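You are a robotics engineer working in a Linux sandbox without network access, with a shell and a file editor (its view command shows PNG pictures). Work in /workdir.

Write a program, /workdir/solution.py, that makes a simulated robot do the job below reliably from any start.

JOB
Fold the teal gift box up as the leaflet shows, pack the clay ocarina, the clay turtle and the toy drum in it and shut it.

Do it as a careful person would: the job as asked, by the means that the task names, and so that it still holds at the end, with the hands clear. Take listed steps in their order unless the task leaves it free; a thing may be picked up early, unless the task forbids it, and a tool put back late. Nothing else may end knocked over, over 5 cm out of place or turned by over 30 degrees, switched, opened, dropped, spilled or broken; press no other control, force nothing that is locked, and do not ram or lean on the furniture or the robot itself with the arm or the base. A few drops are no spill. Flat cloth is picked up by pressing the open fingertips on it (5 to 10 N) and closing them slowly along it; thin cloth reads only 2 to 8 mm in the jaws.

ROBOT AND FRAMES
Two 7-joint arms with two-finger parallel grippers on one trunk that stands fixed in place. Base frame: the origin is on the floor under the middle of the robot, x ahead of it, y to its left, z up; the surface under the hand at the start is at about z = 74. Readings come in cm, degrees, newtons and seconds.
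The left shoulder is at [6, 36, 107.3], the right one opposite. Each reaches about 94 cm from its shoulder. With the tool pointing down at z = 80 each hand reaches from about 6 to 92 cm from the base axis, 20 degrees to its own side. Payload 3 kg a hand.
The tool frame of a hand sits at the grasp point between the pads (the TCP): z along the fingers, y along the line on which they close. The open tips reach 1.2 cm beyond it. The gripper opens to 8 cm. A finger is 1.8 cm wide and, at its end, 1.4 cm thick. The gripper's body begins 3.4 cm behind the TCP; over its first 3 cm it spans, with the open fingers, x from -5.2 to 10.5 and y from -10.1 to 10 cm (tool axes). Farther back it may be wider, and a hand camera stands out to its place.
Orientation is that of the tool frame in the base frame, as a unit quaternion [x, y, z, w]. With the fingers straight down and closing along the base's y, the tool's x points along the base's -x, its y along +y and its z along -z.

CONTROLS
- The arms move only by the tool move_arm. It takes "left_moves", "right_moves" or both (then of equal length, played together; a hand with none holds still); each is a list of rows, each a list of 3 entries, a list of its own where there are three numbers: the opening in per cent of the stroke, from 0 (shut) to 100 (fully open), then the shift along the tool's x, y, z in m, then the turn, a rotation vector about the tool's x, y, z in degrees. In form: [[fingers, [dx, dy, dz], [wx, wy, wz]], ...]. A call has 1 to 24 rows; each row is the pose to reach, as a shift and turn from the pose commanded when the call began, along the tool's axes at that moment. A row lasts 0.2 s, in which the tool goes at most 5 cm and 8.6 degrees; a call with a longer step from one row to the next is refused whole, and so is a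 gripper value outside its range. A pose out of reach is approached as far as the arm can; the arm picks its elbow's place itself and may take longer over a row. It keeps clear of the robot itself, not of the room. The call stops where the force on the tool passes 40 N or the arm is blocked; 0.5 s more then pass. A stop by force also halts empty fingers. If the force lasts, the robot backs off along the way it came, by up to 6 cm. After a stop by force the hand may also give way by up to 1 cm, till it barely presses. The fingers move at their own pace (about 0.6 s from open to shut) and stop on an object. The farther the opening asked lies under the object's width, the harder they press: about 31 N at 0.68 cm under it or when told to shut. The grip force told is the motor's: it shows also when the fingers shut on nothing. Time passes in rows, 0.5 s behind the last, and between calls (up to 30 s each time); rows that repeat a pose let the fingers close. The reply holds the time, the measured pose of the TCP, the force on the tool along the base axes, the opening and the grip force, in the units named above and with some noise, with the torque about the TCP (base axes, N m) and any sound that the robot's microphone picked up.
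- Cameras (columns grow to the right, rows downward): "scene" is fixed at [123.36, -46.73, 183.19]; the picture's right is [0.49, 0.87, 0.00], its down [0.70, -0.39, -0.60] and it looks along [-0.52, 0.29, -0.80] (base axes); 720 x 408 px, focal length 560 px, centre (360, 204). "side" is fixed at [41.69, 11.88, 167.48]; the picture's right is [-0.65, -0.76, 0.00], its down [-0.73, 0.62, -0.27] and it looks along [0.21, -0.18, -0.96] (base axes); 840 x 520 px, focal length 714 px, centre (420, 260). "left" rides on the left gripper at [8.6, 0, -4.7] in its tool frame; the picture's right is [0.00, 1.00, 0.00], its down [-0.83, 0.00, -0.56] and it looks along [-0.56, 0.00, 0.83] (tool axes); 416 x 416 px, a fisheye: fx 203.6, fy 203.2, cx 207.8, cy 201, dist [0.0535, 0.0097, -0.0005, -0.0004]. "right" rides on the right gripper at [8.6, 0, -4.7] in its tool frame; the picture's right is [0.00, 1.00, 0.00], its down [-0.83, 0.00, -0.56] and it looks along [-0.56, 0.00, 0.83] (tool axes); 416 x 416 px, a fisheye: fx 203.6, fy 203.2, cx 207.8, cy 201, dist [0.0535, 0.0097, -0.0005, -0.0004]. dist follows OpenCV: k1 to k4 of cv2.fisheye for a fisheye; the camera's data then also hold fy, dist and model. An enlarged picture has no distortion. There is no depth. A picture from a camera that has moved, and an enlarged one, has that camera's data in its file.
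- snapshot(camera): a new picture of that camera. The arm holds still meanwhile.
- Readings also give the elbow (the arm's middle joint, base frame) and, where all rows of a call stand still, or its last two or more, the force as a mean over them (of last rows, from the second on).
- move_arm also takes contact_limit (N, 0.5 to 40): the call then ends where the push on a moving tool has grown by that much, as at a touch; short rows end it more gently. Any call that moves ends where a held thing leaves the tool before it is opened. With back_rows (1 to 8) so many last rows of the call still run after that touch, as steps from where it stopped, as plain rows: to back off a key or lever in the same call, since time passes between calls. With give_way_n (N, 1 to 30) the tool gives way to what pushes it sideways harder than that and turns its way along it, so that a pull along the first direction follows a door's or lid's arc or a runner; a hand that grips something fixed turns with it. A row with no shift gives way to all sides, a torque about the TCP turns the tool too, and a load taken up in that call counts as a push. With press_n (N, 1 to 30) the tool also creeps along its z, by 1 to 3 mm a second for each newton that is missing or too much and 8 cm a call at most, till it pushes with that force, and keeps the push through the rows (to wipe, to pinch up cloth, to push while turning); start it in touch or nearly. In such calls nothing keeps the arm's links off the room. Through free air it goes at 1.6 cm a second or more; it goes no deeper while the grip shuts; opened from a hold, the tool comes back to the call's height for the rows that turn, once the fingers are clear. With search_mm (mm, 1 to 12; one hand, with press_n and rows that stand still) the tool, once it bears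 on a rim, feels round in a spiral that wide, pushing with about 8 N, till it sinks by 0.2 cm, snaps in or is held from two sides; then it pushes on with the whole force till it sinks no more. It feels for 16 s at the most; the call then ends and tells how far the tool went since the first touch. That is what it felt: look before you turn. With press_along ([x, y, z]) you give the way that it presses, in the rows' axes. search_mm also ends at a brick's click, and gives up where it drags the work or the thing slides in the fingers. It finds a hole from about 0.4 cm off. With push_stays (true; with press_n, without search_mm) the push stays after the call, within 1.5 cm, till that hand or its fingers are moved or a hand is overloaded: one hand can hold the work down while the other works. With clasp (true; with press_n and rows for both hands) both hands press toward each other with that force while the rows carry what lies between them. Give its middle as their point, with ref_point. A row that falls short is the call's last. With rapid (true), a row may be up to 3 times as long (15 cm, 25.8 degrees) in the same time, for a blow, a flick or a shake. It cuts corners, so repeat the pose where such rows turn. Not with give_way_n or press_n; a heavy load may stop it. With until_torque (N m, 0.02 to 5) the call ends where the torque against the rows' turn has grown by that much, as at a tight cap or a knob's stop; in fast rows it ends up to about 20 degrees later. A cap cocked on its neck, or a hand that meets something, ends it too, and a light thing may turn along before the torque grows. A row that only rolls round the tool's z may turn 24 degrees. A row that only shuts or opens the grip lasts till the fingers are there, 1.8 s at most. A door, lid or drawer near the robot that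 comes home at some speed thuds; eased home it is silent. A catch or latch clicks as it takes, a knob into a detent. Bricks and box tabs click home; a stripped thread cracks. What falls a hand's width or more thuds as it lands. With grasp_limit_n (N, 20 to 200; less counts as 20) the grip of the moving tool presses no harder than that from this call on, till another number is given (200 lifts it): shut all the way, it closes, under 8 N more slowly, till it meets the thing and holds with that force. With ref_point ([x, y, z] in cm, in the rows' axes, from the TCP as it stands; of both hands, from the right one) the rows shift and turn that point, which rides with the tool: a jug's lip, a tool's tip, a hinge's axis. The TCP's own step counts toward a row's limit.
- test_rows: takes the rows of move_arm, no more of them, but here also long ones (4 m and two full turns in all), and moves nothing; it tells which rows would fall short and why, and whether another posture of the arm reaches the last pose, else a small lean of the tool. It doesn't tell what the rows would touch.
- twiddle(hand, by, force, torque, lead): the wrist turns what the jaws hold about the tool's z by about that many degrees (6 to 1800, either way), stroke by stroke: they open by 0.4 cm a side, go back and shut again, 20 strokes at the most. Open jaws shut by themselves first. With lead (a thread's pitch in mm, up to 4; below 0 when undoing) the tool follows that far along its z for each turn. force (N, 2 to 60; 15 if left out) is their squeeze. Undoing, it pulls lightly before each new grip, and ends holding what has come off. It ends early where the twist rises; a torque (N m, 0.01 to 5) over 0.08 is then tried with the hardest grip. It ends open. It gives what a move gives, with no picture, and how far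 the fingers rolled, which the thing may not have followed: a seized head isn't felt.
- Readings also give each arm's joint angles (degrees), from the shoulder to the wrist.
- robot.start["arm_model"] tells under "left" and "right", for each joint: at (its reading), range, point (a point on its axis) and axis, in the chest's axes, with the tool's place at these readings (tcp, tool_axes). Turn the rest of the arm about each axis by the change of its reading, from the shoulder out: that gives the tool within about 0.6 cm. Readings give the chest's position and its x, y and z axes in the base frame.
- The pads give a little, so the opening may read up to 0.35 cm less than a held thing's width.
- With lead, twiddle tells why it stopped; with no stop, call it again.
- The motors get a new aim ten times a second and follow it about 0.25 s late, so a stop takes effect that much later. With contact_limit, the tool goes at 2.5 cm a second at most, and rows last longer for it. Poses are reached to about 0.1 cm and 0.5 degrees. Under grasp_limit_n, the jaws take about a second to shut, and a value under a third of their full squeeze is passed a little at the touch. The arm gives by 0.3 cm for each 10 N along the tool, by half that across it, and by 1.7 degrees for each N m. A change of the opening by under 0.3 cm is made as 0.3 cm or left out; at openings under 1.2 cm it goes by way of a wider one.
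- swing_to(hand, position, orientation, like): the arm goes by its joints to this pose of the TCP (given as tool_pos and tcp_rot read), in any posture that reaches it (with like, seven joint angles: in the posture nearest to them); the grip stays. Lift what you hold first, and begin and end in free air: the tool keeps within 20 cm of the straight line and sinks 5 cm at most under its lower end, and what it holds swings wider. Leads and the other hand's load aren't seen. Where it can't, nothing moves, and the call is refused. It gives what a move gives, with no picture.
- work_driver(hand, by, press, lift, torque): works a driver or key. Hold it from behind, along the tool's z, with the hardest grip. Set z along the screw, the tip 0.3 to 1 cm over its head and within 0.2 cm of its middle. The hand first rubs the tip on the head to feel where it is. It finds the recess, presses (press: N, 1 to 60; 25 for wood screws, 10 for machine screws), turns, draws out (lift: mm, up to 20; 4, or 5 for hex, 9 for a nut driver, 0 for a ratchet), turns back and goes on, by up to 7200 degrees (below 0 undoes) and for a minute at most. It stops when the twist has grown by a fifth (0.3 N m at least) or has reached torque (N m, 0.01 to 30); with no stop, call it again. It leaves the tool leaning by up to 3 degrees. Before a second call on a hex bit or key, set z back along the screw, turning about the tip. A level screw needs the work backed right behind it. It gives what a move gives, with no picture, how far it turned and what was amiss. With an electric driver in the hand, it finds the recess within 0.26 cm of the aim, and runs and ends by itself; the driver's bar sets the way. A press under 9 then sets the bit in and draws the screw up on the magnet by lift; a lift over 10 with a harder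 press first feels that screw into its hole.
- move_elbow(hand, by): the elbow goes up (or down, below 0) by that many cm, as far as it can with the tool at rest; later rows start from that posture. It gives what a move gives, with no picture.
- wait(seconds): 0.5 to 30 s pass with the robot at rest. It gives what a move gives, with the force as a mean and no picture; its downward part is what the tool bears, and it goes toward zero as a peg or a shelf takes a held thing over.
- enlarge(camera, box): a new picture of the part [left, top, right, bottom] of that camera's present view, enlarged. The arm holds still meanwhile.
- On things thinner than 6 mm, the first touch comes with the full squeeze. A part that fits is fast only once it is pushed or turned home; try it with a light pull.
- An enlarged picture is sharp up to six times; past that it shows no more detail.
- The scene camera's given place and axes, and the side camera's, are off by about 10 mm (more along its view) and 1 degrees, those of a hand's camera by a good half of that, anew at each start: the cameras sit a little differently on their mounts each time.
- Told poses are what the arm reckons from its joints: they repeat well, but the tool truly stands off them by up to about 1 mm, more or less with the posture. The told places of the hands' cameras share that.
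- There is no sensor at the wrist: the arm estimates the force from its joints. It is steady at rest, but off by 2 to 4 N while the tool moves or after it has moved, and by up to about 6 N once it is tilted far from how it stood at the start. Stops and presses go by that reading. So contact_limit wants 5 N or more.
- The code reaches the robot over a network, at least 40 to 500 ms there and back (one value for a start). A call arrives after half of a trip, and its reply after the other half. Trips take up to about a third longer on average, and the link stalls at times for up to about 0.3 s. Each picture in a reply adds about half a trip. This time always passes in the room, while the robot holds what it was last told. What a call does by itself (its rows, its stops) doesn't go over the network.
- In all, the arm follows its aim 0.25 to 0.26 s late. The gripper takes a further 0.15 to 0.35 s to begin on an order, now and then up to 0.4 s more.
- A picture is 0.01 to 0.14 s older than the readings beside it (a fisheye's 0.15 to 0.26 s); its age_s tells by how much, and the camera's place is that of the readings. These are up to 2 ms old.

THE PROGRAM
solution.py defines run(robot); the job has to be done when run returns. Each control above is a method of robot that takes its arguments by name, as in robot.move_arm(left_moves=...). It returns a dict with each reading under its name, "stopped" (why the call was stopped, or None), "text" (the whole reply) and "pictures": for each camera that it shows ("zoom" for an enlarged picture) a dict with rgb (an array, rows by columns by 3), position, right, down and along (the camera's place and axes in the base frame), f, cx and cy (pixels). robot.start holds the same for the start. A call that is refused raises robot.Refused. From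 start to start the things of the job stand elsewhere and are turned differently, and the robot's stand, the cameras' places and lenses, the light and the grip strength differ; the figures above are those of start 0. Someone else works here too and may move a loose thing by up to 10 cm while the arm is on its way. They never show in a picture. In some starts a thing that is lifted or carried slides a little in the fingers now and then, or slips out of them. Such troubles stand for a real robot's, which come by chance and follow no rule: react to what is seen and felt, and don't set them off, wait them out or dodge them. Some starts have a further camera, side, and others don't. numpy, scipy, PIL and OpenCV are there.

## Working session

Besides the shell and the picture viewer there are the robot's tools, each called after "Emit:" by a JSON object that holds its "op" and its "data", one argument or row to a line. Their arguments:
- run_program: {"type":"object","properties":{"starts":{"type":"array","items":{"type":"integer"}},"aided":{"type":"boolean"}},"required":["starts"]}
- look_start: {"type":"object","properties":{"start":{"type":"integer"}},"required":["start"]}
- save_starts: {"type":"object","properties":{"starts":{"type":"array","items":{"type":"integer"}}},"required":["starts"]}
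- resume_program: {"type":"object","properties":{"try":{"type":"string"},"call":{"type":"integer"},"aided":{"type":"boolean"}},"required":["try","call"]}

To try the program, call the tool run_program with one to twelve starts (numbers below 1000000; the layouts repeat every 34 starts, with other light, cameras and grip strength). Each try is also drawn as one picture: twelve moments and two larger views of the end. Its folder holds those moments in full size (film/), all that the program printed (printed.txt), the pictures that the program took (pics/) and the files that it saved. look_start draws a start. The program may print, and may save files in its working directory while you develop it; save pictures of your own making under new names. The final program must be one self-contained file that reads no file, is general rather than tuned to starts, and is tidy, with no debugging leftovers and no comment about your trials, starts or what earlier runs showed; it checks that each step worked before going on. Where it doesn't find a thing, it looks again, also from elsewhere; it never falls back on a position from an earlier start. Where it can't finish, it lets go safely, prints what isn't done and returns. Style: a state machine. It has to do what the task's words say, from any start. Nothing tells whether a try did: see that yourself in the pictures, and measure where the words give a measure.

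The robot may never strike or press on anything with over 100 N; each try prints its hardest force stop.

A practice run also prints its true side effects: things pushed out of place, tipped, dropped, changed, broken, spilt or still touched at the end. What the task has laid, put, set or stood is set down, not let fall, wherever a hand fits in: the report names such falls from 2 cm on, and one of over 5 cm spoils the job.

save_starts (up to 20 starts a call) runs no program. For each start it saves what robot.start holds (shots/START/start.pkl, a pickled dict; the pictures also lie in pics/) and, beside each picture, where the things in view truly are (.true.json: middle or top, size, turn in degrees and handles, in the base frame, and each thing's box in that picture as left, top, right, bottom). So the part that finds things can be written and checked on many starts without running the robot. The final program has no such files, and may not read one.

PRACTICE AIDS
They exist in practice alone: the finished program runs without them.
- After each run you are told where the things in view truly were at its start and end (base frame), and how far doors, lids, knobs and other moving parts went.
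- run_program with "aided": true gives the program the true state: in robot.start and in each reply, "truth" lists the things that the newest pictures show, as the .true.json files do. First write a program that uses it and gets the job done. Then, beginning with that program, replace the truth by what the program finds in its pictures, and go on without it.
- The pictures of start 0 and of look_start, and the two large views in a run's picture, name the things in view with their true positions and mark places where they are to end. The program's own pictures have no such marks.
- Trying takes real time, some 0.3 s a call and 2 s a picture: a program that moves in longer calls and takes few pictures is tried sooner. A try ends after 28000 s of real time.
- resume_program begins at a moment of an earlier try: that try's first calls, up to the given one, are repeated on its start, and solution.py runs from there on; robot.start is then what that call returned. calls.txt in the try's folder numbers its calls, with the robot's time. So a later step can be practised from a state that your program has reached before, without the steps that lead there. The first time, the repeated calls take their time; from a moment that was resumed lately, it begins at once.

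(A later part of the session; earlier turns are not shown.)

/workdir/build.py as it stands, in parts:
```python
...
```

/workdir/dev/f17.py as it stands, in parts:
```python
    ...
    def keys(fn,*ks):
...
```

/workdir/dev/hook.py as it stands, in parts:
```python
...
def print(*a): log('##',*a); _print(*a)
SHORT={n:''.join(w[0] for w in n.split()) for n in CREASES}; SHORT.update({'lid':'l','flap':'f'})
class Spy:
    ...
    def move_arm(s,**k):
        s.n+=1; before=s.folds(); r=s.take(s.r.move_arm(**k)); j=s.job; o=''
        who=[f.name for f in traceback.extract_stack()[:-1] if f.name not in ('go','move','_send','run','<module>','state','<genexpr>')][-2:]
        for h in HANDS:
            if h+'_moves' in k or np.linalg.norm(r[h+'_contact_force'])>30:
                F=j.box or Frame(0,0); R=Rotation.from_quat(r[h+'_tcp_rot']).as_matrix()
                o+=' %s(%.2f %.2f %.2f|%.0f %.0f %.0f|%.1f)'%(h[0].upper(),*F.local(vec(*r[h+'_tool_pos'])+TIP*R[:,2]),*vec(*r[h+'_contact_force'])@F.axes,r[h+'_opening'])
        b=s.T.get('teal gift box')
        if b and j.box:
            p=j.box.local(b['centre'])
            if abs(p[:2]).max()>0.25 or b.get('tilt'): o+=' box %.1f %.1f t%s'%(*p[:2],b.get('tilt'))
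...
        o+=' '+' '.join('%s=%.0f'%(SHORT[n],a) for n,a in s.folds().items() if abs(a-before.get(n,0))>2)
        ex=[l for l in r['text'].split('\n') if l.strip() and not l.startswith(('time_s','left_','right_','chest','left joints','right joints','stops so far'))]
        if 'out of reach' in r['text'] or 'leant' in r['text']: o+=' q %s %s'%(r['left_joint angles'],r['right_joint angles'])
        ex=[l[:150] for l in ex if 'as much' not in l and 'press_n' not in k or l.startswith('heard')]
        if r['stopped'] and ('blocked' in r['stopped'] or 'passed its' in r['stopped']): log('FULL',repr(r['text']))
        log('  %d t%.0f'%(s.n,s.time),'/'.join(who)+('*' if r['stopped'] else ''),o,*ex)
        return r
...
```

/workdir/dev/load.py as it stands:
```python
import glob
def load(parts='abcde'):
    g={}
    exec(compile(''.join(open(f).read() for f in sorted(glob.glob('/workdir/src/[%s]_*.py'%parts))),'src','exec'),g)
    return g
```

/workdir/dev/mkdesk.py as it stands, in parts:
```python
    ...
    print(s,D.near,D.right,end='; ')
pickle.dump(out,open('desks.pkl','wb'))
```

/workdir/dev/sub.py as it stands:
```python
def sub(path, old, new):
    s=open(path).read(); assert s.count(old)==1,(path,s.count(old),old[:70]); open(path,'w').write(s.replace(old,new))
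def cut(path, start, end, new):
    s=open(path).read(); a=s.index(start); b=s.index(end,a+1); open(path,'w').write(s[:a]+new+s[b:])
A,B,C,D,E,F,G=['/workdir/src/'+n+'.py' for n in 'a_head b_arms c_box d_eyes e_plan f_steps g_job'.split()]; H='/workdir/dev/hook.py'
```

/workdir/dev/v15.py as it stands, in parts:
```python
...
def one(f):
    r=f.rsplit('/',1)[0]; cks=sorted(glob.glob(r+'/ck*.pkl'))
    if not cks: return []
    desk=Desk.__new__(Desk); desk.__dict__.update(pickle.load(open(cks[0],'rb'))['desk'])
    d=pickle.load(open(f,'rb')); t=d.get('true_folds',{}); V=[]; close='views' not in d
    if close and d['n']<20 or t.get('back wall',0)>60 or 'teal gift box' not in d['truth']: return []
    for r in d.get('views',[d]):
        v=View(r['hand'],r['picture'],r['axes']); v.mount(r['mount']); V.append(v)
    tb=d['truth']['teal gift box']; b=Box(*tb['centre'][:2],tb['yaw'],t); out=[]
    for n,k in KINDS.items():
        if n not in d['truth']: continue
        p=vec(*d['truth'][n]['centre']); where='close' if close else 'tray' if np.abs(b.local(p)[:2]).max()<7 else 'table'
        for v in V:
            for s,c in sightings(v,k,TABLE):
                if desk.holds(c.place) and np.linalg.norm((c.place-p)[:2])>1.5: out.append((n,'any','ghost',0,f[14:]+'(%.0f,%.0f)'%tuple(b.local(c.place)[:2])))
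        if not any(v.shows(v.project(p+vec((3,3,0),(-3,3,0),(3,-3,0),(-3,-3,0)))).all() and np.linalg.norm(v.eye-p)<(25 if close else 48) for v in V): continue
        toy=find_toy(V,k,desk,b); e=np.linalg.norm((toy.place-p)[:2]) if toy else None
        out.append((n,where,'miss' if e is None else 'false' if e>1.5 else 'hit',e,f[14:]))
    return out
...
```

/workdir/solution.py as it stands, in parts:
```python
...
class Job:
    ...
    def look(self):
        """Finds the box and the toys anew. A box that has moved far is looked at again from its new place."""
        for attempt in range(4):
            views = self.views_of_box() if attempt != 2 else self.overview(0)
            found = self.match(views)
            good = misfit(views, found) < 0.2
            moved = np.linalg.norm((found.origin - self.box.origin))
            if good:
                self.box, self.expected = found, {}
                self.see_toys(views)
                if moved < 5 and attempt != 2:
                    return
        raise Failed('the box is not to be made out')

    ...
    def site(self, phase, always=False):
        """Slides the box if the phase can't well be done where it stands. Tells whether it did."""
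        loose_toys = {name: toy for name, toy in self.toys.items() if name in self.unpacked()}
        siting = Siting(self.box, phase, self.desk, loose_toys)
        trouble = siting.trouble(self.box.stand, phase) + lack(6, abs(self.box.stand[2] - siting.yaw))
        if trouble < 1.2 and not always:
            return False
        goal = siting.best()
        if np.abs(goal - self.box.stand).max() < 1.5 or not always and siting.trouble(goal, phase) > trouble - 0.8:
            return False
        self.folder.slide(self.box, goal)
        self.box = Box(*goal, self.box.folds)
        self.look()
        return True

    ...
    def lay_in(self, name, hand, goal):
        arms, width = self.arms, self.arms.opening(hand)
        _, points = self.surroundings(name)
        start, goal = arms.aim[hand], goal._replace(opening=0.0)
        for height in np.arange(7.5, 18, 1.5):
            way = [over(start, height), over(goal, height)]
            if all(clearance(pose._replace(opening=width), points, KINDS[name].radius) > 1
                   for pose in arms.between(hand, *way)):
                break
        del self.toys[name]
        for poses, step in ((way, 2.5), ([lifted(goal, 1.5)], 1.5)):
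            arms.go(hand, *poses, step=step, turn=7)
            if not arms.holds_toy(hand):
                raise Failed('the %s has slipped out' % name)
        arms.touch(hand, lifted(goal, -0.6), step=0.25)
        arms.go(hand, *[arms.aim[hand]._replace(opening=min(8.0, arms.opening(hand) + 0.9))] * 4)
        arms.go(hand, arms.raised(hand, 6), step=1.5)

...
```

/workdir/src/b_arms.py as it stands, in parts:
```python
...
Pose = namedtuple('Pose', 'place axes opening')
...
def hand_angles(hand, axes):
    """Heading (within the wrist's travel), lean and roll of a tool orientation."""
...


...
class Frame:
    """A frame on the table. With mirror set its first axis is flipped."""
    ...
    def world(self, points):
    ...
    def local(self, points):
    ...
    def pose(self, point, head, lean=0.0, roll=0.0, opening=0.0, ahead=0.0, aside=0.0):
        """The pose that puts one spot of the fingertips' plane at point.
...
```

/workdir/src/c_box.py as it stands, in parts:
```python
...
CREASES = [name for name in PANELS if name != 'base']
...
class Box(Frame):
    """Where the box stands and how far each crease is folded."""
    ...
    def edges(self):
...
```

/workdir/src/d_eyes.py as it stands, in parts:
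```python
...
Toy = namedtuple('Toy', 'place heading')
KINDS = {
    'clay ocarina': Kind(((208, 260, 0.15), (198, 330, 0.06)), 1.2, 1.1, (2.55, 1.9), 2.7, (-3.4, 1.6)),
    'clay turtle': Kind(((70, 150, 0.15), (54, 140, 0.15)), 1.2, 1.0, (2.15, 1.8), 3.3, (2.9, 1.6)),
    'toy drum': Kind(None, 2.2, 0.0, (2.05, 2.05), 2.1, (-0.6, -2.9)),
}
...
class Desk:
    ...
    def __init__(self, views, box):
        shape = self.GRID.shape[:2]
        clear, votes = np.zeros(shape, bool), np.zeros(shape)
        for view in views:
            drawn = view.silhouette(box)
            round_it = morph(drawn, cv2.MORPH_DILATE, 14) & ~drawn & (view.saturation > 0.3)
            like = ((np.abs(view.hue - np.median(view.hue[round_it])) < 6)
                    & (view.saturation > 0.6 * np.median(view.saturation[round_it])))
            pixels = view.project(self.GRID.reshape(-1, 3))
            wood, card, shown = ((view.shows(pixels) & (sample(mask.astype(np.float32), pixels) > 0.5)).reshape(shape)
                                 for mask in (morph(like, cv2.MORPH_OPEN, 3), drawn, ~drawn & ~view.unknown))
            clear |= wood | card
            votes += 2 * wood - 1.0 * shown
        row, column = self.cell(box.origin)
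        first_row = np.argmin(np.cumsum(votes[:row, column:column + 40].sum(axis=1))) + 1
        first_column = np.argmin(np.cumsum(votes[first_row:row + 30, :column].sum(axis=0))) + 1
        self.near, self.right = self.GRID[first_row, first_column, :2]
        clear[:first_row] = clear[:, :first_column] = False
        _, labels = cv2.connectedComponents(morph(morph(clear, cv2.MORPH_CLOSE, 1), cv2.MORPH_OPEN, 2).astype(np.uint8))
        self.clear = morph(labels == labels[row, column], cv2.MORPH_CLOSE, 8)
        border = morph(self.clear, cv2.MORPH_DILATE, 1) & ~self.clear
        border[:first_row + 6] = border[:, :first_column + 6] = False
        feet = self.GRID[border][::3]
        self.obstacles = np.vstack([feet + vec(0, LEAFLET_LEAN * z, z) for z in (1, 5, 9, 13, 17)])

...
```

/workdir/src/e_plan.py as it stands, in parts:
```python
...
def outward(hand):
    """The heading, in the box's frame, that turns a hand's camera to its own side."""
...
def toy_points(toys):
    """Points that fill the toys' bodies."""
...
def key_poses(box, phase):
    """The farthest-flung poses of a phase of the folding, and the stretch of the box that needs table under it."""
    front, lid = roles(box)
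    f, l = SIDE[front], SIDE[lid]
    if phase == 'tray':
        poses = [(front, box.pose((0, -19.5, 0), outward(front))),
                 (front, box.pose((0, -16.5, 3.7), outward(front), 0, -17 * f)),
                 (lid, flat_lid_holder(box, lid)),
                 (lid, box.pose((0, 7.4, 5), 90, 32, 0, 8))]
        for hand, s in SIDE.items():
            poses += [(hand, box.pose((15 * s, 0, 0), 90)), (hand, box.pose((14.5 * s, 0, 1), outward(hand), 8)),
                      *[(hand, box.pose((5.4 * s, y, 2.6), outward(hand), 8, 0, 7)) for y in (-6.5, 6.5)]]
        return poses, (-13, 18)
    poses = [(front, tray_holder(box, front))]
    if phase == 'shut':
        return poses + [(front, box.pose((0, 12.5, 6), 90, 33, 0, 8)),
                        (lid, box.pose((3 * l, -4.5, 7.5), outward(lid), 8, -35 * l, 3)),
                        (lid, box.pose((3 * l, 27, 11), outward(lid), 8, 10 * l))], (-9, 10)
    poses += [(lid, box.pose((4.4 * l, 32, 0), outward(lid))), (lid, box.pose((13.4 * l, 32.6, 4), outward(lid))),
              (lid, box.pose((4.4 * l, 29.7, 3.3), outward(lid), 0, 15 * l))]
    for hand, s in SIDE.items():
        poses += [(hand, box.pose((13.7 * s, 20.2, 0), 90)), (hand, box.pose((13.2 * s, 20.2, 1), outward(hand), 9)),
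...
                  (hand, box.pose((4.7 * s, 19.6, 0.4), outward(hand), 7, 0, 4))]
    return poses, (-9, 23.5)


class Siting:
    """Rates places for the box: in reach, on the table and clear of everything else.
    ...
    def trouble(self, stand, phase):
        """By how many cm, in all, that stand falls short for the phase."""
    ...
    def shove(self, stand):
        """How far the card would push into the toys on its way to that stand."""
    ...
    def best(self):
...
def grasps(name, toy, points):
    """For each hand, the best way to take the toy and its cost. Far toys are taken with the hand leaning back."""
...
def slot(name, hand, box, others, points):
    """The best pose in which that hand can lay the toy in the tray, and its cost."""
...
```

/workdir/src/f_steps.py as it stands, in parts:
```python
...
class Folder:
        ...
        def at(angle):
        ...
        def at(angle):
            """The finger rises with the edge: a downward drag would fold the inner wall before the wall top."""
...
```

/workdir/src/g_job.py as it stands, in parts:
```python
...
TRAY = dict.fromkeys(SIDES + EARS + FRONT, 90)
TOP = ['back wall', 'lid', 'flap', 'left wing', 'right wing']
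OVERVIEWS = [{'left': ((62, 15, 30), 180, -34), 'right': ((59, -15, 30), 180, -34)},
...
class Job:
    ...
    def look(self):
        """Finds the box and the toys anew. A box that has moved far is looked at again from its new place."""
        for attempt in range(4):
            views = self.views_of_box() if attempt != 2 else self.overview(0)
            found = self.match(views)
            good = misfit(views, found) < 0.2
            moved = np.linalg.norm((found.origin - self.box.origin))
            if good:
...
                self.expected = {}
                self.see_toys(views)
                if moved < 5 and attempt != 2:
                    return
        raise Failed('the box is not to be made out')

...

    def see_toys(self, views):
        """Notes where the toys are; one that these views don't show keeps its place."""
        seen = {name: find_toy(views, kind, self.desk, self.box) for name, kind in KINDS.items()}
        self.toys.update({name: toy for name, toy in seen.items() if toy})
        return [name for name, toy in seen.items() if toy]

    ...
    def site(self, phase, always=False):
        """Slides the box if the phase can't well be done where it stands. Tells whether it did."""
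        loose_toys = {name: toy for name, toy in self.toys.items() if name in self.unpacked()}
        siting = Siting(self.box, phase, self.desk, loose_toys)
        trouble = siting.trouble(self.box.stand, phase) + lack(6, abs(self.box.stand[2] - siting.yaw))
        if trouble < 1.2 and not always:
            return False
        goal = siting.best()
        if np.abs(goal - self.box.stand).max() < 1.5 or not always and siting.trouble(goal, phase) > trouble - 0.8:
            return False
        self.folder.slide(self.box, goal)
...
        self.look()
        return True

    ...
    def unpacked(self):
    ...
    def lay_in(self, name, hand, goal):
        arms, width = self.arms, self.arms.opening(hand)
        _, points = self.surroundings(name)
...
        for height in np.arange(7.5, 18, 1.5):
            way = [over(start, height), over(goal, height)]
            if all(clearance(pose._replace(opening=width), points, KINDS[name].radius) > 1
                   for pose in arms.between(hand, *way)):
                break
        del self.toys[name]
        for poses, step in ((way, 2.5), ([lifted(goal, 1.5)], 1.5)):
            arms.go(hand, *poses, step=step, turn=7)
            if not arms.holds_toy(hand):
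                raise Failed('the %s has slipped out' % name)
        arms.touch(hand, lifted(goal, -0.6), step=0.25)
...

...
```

```bash
cd /workdir
grep -n "PHASES\|def set_box\|leaflet" src/*.py dev/hook.py | head; PYTHONPATH=dev python3 - <<'EOF'
from sub import *
sub(E,'''        poses += [(hand, box.pose((13.7 * s, 20.2, 0), 90)), (hand, box.pose((13.2 * s, 20.2, 1), outward(hand), 9)),
''','''        poses += [(hand, box.pose((13.7 * s, 20.2, 0), 90)), (hand, box.pose((13.2 * s, 20.2, 1), outward(hand), 9)),
                  (hand, box.pose((14.9 * s, 20.2, 4), 90 - 40 * s)), (hand, box.pose((18 * s, 14, 16), outward(hand))),
''')
sub(G,'''                self.box, self.expected = found, {}
''','''                self.move_box(found)
                self.expected = {}
''')
sub(G,'''        self.box = Box(*goal, self.box.folds)
''','''        self.move_box(Box(*goal, self.box.folds))
''')
sub(G,'''    def see_toys(self, views):
''','''    def move_box(self, box):
        """Notes where the box is now, and with it the toys that are packed."""
        old, new = Frame(*self.box.stand), Frame(*box.stand)
        for name in KINDS.keys() - self.unpacked():
            place, heading = self.toys[name]
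            self.toys[name] = Toy(new.world(old.local(place)), heading + box.stand[2] - self.box.stand[2])
        self.box = box

    def see_toys(self, views):
''')
sub(G,'''        start, goal = arms.aim[hand], goal._replace(opening=0.0)
''','''        start = arms.aim[hand]
        rolling = 2.4 * start.axes[2, 0]    # a toy that was taken at a slant lands tilted and rolls back
        goal = Pose(goal.place + rolling * goal.axes[:, 0], goal.axes, 0.0)
''')
sub(H,'''        o+=' '+' '.join('%s=%.0f'%(SHORT[n],a)''','''        for n in ('leaflet',*KINDS):
            c=s.T.get(n,{}).get('centre'); l=s.__dict__.setdefault('at',{}).setdefault(n,c) or c; s.at[n]=l
            if c and np.hypot(c[0]-l[0],c[1]-l[1])>(0.15 if n=='leaflet' else 0.6): o+=' MOVED %s %.1f %.1f'%(n.split()[-1],c[0]-l[0],c[1]-l[1]); s.at[n]=c
        o+=' '+' '.join('%s=%.0f'%(SHORT[n],a)''')
EOF
cd dev; cat > p1.py <<'EOF'
from v1 import *
from types import SimpleNamespace as NS
DS=pickle.load(open('desks.pkl','rb'))
DONE={**dict.fromkeys(CREASES,90.),'back wall':25,'lid':2,'flap':50,'left wing':90,'right wing':90}
for s in map(int,sys.argv[1:]) if sys.argv[1:] else range(34):
    d=DS[s]; desk=NS(near=d['near'],right=d['right'],obstacles=d['obstacles']); toys={n:Toy(*v) for n,v in d['toys'].items()}
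    b=Box(*d['stand'])
    S=Siting(b,'tray',desk,toys); g=S.best(); o='%d (%.0f %.0f %.0f)->(%.0f %.0f) %.1f sh %.1f'%(s,*b.stand,*g[:2],S.trouble(g,'tray'),S.shove(g))
    b=Box(*g,{**DONE,'back wall':0,'lid':0,'flap':0,'left wing':0,'right wing':0}); S=Siting(b,'lid',desk,toys)
    if S.trouble(g,'lid')>1.2:
        g=S.best(); o+=' =>(%.0f %.0f) sh %.1f'%(*g[:2],S.shove(g))
    o+=' lid %.1f'%S.trouble(g,'lid')
    b=Box(*g,DONE)
    for n in KINDS:
        others={k:v for k,v in toys.items() if k!=n}; pts=np.vstack([desk.obstacles,b.edges(),toy_points(others)])
        G=grasps(n,toys[n],pts); SL={h:slot(n,h,b,others,pts) for h in G}; h=min(G,key=lambda h:G[h][0]+SL[h][0])
        a=hand_angles(h,G[h][1].axes); p=b.local(SL[h][1].place)
        o+=' | %s%.0f c%.0f c%.0f'%(h[0],a[1],G[h][0],SL[h][0]); toys[n]=Toy(b.world((*p[:2],0.3)),0)
    S=Siting(b,'shut',desk,{})
    if b.mirror or S.trouble(g,'shut')>1.2: g=S.best()
    print(o,'| shut (%.0f %.0f) %.1f'%(*g[:2],S.trouble(g,'shut')))
EOF
python3 -c "
from load import load
g=load('abcdefg'); p=g['Frame'](0,0).pose((0,0,1),0,-40); print(p.axes[2,0])"; python3 p1.py
```

```text
src/a_head.py:19:LEAFLET_LEAN = 0.5      # the leaflet leans away to the left by at least this much for each cm of height
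src/e_plan.py:3:PHASES = ('tray', 'lid', 'shut')
src/e_plan.py:87:        self.later = PHASES[PHASES.index(phase) + 1:len(PHASES) - self.mirror]
0.6427876096865394
0 (58 -15 -91)->(48 -18) 0.0 sh 0.0 lid 1.1 | l-16 c4 c0 | r0 c2 c0 | r0 c0 c0 | shut (56 -8) 0.0
1 (67 -14 68)->(56 -12) 0.0 sh 0.0 =>(61 -9) sh 0.0 lid 0.1 | l-8 c1 c0 | l-8 c2 c0 | r0 c0 c0 | shut (57 -7) 0.0
2 (60 -4 91)->(56 -8) 0.0 sh 0.0 =>(61 -4) sh 0.0 lid 0.1 | l0 c2 c0 | l0 c2 c0 | l0 c0 c0 | shut (59 -3) 0.0
3 (56 1 71)->(56 -8) 0.0 sh 0.0 =>(62 2) sh 0.0 lid 0.0 | l-8 c1 c0 | l-24 c2 c0 | r0 c0 c0 | shut (62 2) 0.0
4 (68 -18 110)->(58 -14) 0.1 sh 0.0 =>(61 -14) sh 0.0 lid 0.1 | l-40 c7 c0 | l-8 c1 c0 | l-8 c1 c0 | shut (56 -8) 0.0
5 (57 -8 101)->(56 -12) 0.0 sh 0.8 =>(61 -12) sh 0.0 lid 0.1 | l-24 c3 c0 | l0 c0 c0 | r0 c0 c0 | shut (56 -8) 0.0
6 (52 -1 -114)->(48 -8) 0.0 sh 0.0 =>(43 -4) sh 0.0 lid 0.0 | l-16 c2 c0 | l0 c1 c0 | l0 c0 c0 | shut (56 -4) 0.0
7 (65 -2 94)->(56 -8) 0.0 sh 0.0 =>(61 -0) sh 0.0 lid 0.1 | l0 c0 c0 | l0 c0 c0 | l-40 c3 c0 | shut (61 -0) 0.7
8 (62 -11 80)->(56 -12) 0.0 sh 0.0 =>(61 -6) sh 0.0 lid 0.1 | l0 c0 c0 | r-8 c1 c0 | l0 c0 c0 | shut (58 -5) 0.0
9 (51 -11 108)->(56 -12) 0.0 sh 0.0 =>(61 -9) sh 0.0 lid 0.1 | l0 c0 c0 | l-8 c2 c0 | l-16 c1 c0 | shut (57 -7) 0.0
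10 (70 -16 73)->(57 -14) 0.0 sh 0.0 =>(61 -10) sh 0.0 lid 0.1 | l-8 c1 c0 | l-8 c1 c0 | l-8 c1 c0 | shut (57 -7) 0.0
11 (63 -3 85)->(56 -10) 0.0 sh 0.0 =>(62 2) sh 0.0 lid 0.0 | l-24 c2 c0 | l-16 c7 c0 | l0 c5 c0 | shut (62 2) 0.0
12 (67 -10 112)->(56 -12) 0.0 sh 0.0 =>(61 -8) sh 0.0 lid 0.1 | l0 c1 c0 | l0 c1 c0 | l0 c0 c0 | shut (58 -5) 0.0
13 (60 -13 119)->(57 -14) 0.0 sh 0.0 =>(61 -16) sh 0.0 lid 0.1 | l-32 c3 c0 | l0 c0 c0 | r0 c0 c0 | shut (56 -8) 0.0
14 (65 -20 82)->(58 -18) 0.0 sh 0.0 =>(61 -12) sh 0.0 lid 0.1 | r-24 c3 c0 | l-8 c2 c0 | r-16 c2 c0 | shut (56 -8) 0.0
15 (53 -6 -92)->(48 -18) 0.0 sh 0.0 lid 1.1 | r0 c0 c0 | l0 c0 c0 | r0 c0 c0 | shut (56 -8) 0.0
16 (51 -23 113)->(57 -24) 0.0 sh 0.0 =>(62 -24) sh 0.0 lid 0.0 | r0 c0 c0 | r0 c1 c0 | r0 c0 c0 | shut (56 -8) 0.0
17 (65 -11 77)->(56 -10) 0.0 sh 0.0 =>(61 -3) sh 0.0 lid 0.1 | l-24 c2 c0 | l0 c2 c0 | l-8 c1 c0 | shut (59 -3) 0.0
18 (64 -0 85)->(56 -10) 0.0 sh 0.0 =>(61 -0) sh 0.0 lid 0.1 | l0 c1 c0 | l0 c0 c0 | l-8 c1 c0 | shut (61 -0) 0.7
19 (61 -16 65)->(56 -12) 0.0 sh 0.0 =>(61 -11) sh 0.0 lid 0.1 | l0 c1 c0 | l-24 c4 c0 | r-8 c1 c0 | shut (57 -7) 0.0
20 (68 -8 81)->(57 -13) 0.0 sh 0.0 =>(61 -4) sh 0.0 lid 0.1 | l-24 c7 c0 | l-8 c1 c0 | l-8 c1 c0 | shut (59 -3) 0.0
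21 (60 -3 96)->(56 -10) 0.0 sh 0.0 =>(61 -2) sh 0.0 lid 0.1 | l0 c0 c0 | l-8 c1 c0 | l0 c0 c0 | shut (59 -2) 0.0
22 (70 -14 91)->(57 -13) 0.0 sh 0.0 =>(61 -15) sh 0.0 lid 0.1 | l-24 c2 c0 | l0 c1 c0 | l0 c0 c0 | shut (56 -8) 0.0
23 (60 -13 121)->(56 -12) 0.0 sh 0.0 =>(66 -14) sh 0.3 lid 0.0 | l-16 c3 c0 | r0 c1 c0 | r0 c0 c0 | shut (58 -6) 0.0
24 (56 -0 -121)->(48 -9) 0.0 sh 0.0 =>(44 -6) sh 0.0 lid 0.0 | l0 c1 c0 | l0 c2 c0 | l0 c0 c0 | shut (56 -6) 0.0
25 (47 -8 -80)->(48 -14) 0.0 sh 0.0 =>(45 -10) sh 0.0 lid 0.0 | l-16 c1 c0 | l0 c0 c0 | l0 c0 c0 | shut (56 -8) 0.0
26 (69 -2 93)->(56 -11) 0.1 sh 0.0 =>(62 -2) sh 0.0 lid 0.0 | l-32 c4 c0 | l-24 c2 c0 | r-8 c1 c0 | shut (60 -1) 0.0
27 (56 -21 -93)->(48 -18) 0.0 sh 0.0 lid 1.1 | r0 c0 c0 | l0 c1 c0 | r0 c0 c0 | shut (56 -8) 0.0
28 (51 -6 100)->(56 -10) 0.0 sh 0.0 =>(61 -7) sh 0.0 lid 0.1 | l0 c0 c0 | l0 c2 c0 | l0 c0 c0 | shut (58 -5) 0.0
29 (67 -13 76)->(56 -12) 0.0 sh 0.0 =>(61 -4) sh 0.0 lid 0.1 | l-24 c3 c0 | l-16 c1 c0 | r-16 c2 c0 | shut (59 -3) 0.0
30 (58 -14 62)->(56 -12) 0.0 sh 0.1 =>(61 -8) sh 0.0 lid 0.1 | r0 c2 c0 | r-16 c2 c0 | l-8 c1 c0 | shut (58 -6) 0.0
31 (63 -20 65)->(56 -16) 0.0 sh 0.0 =>(61 -11) sh 0.0 lid 0.1 | r-24 c3 c0 | l-16 c1 c0 | l0 c0 c0 | shut (57 -7) 0.0
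32 (62 -12 68)->(58 -14) 0.0 sh 0.0 =>(61 -6) sh 0.0 lid 0.1 | l-16 c3 c0 | l-16 c2 c0 | r-8 c1 c0 | shut (58 -5) 0.0
33 (62 -11 101)->(56 -12) 0.0 sh 0.0 =>(61 -8) sh 0.0 lid 0.1 | l-16 c9 c0 | r0 c2 c0 | l-8 c1 c0 | shut (58 -6) 0.0
```

```bash
cd /workdir && ./build.py dev trouble=6
```

```text
1738 lines
```

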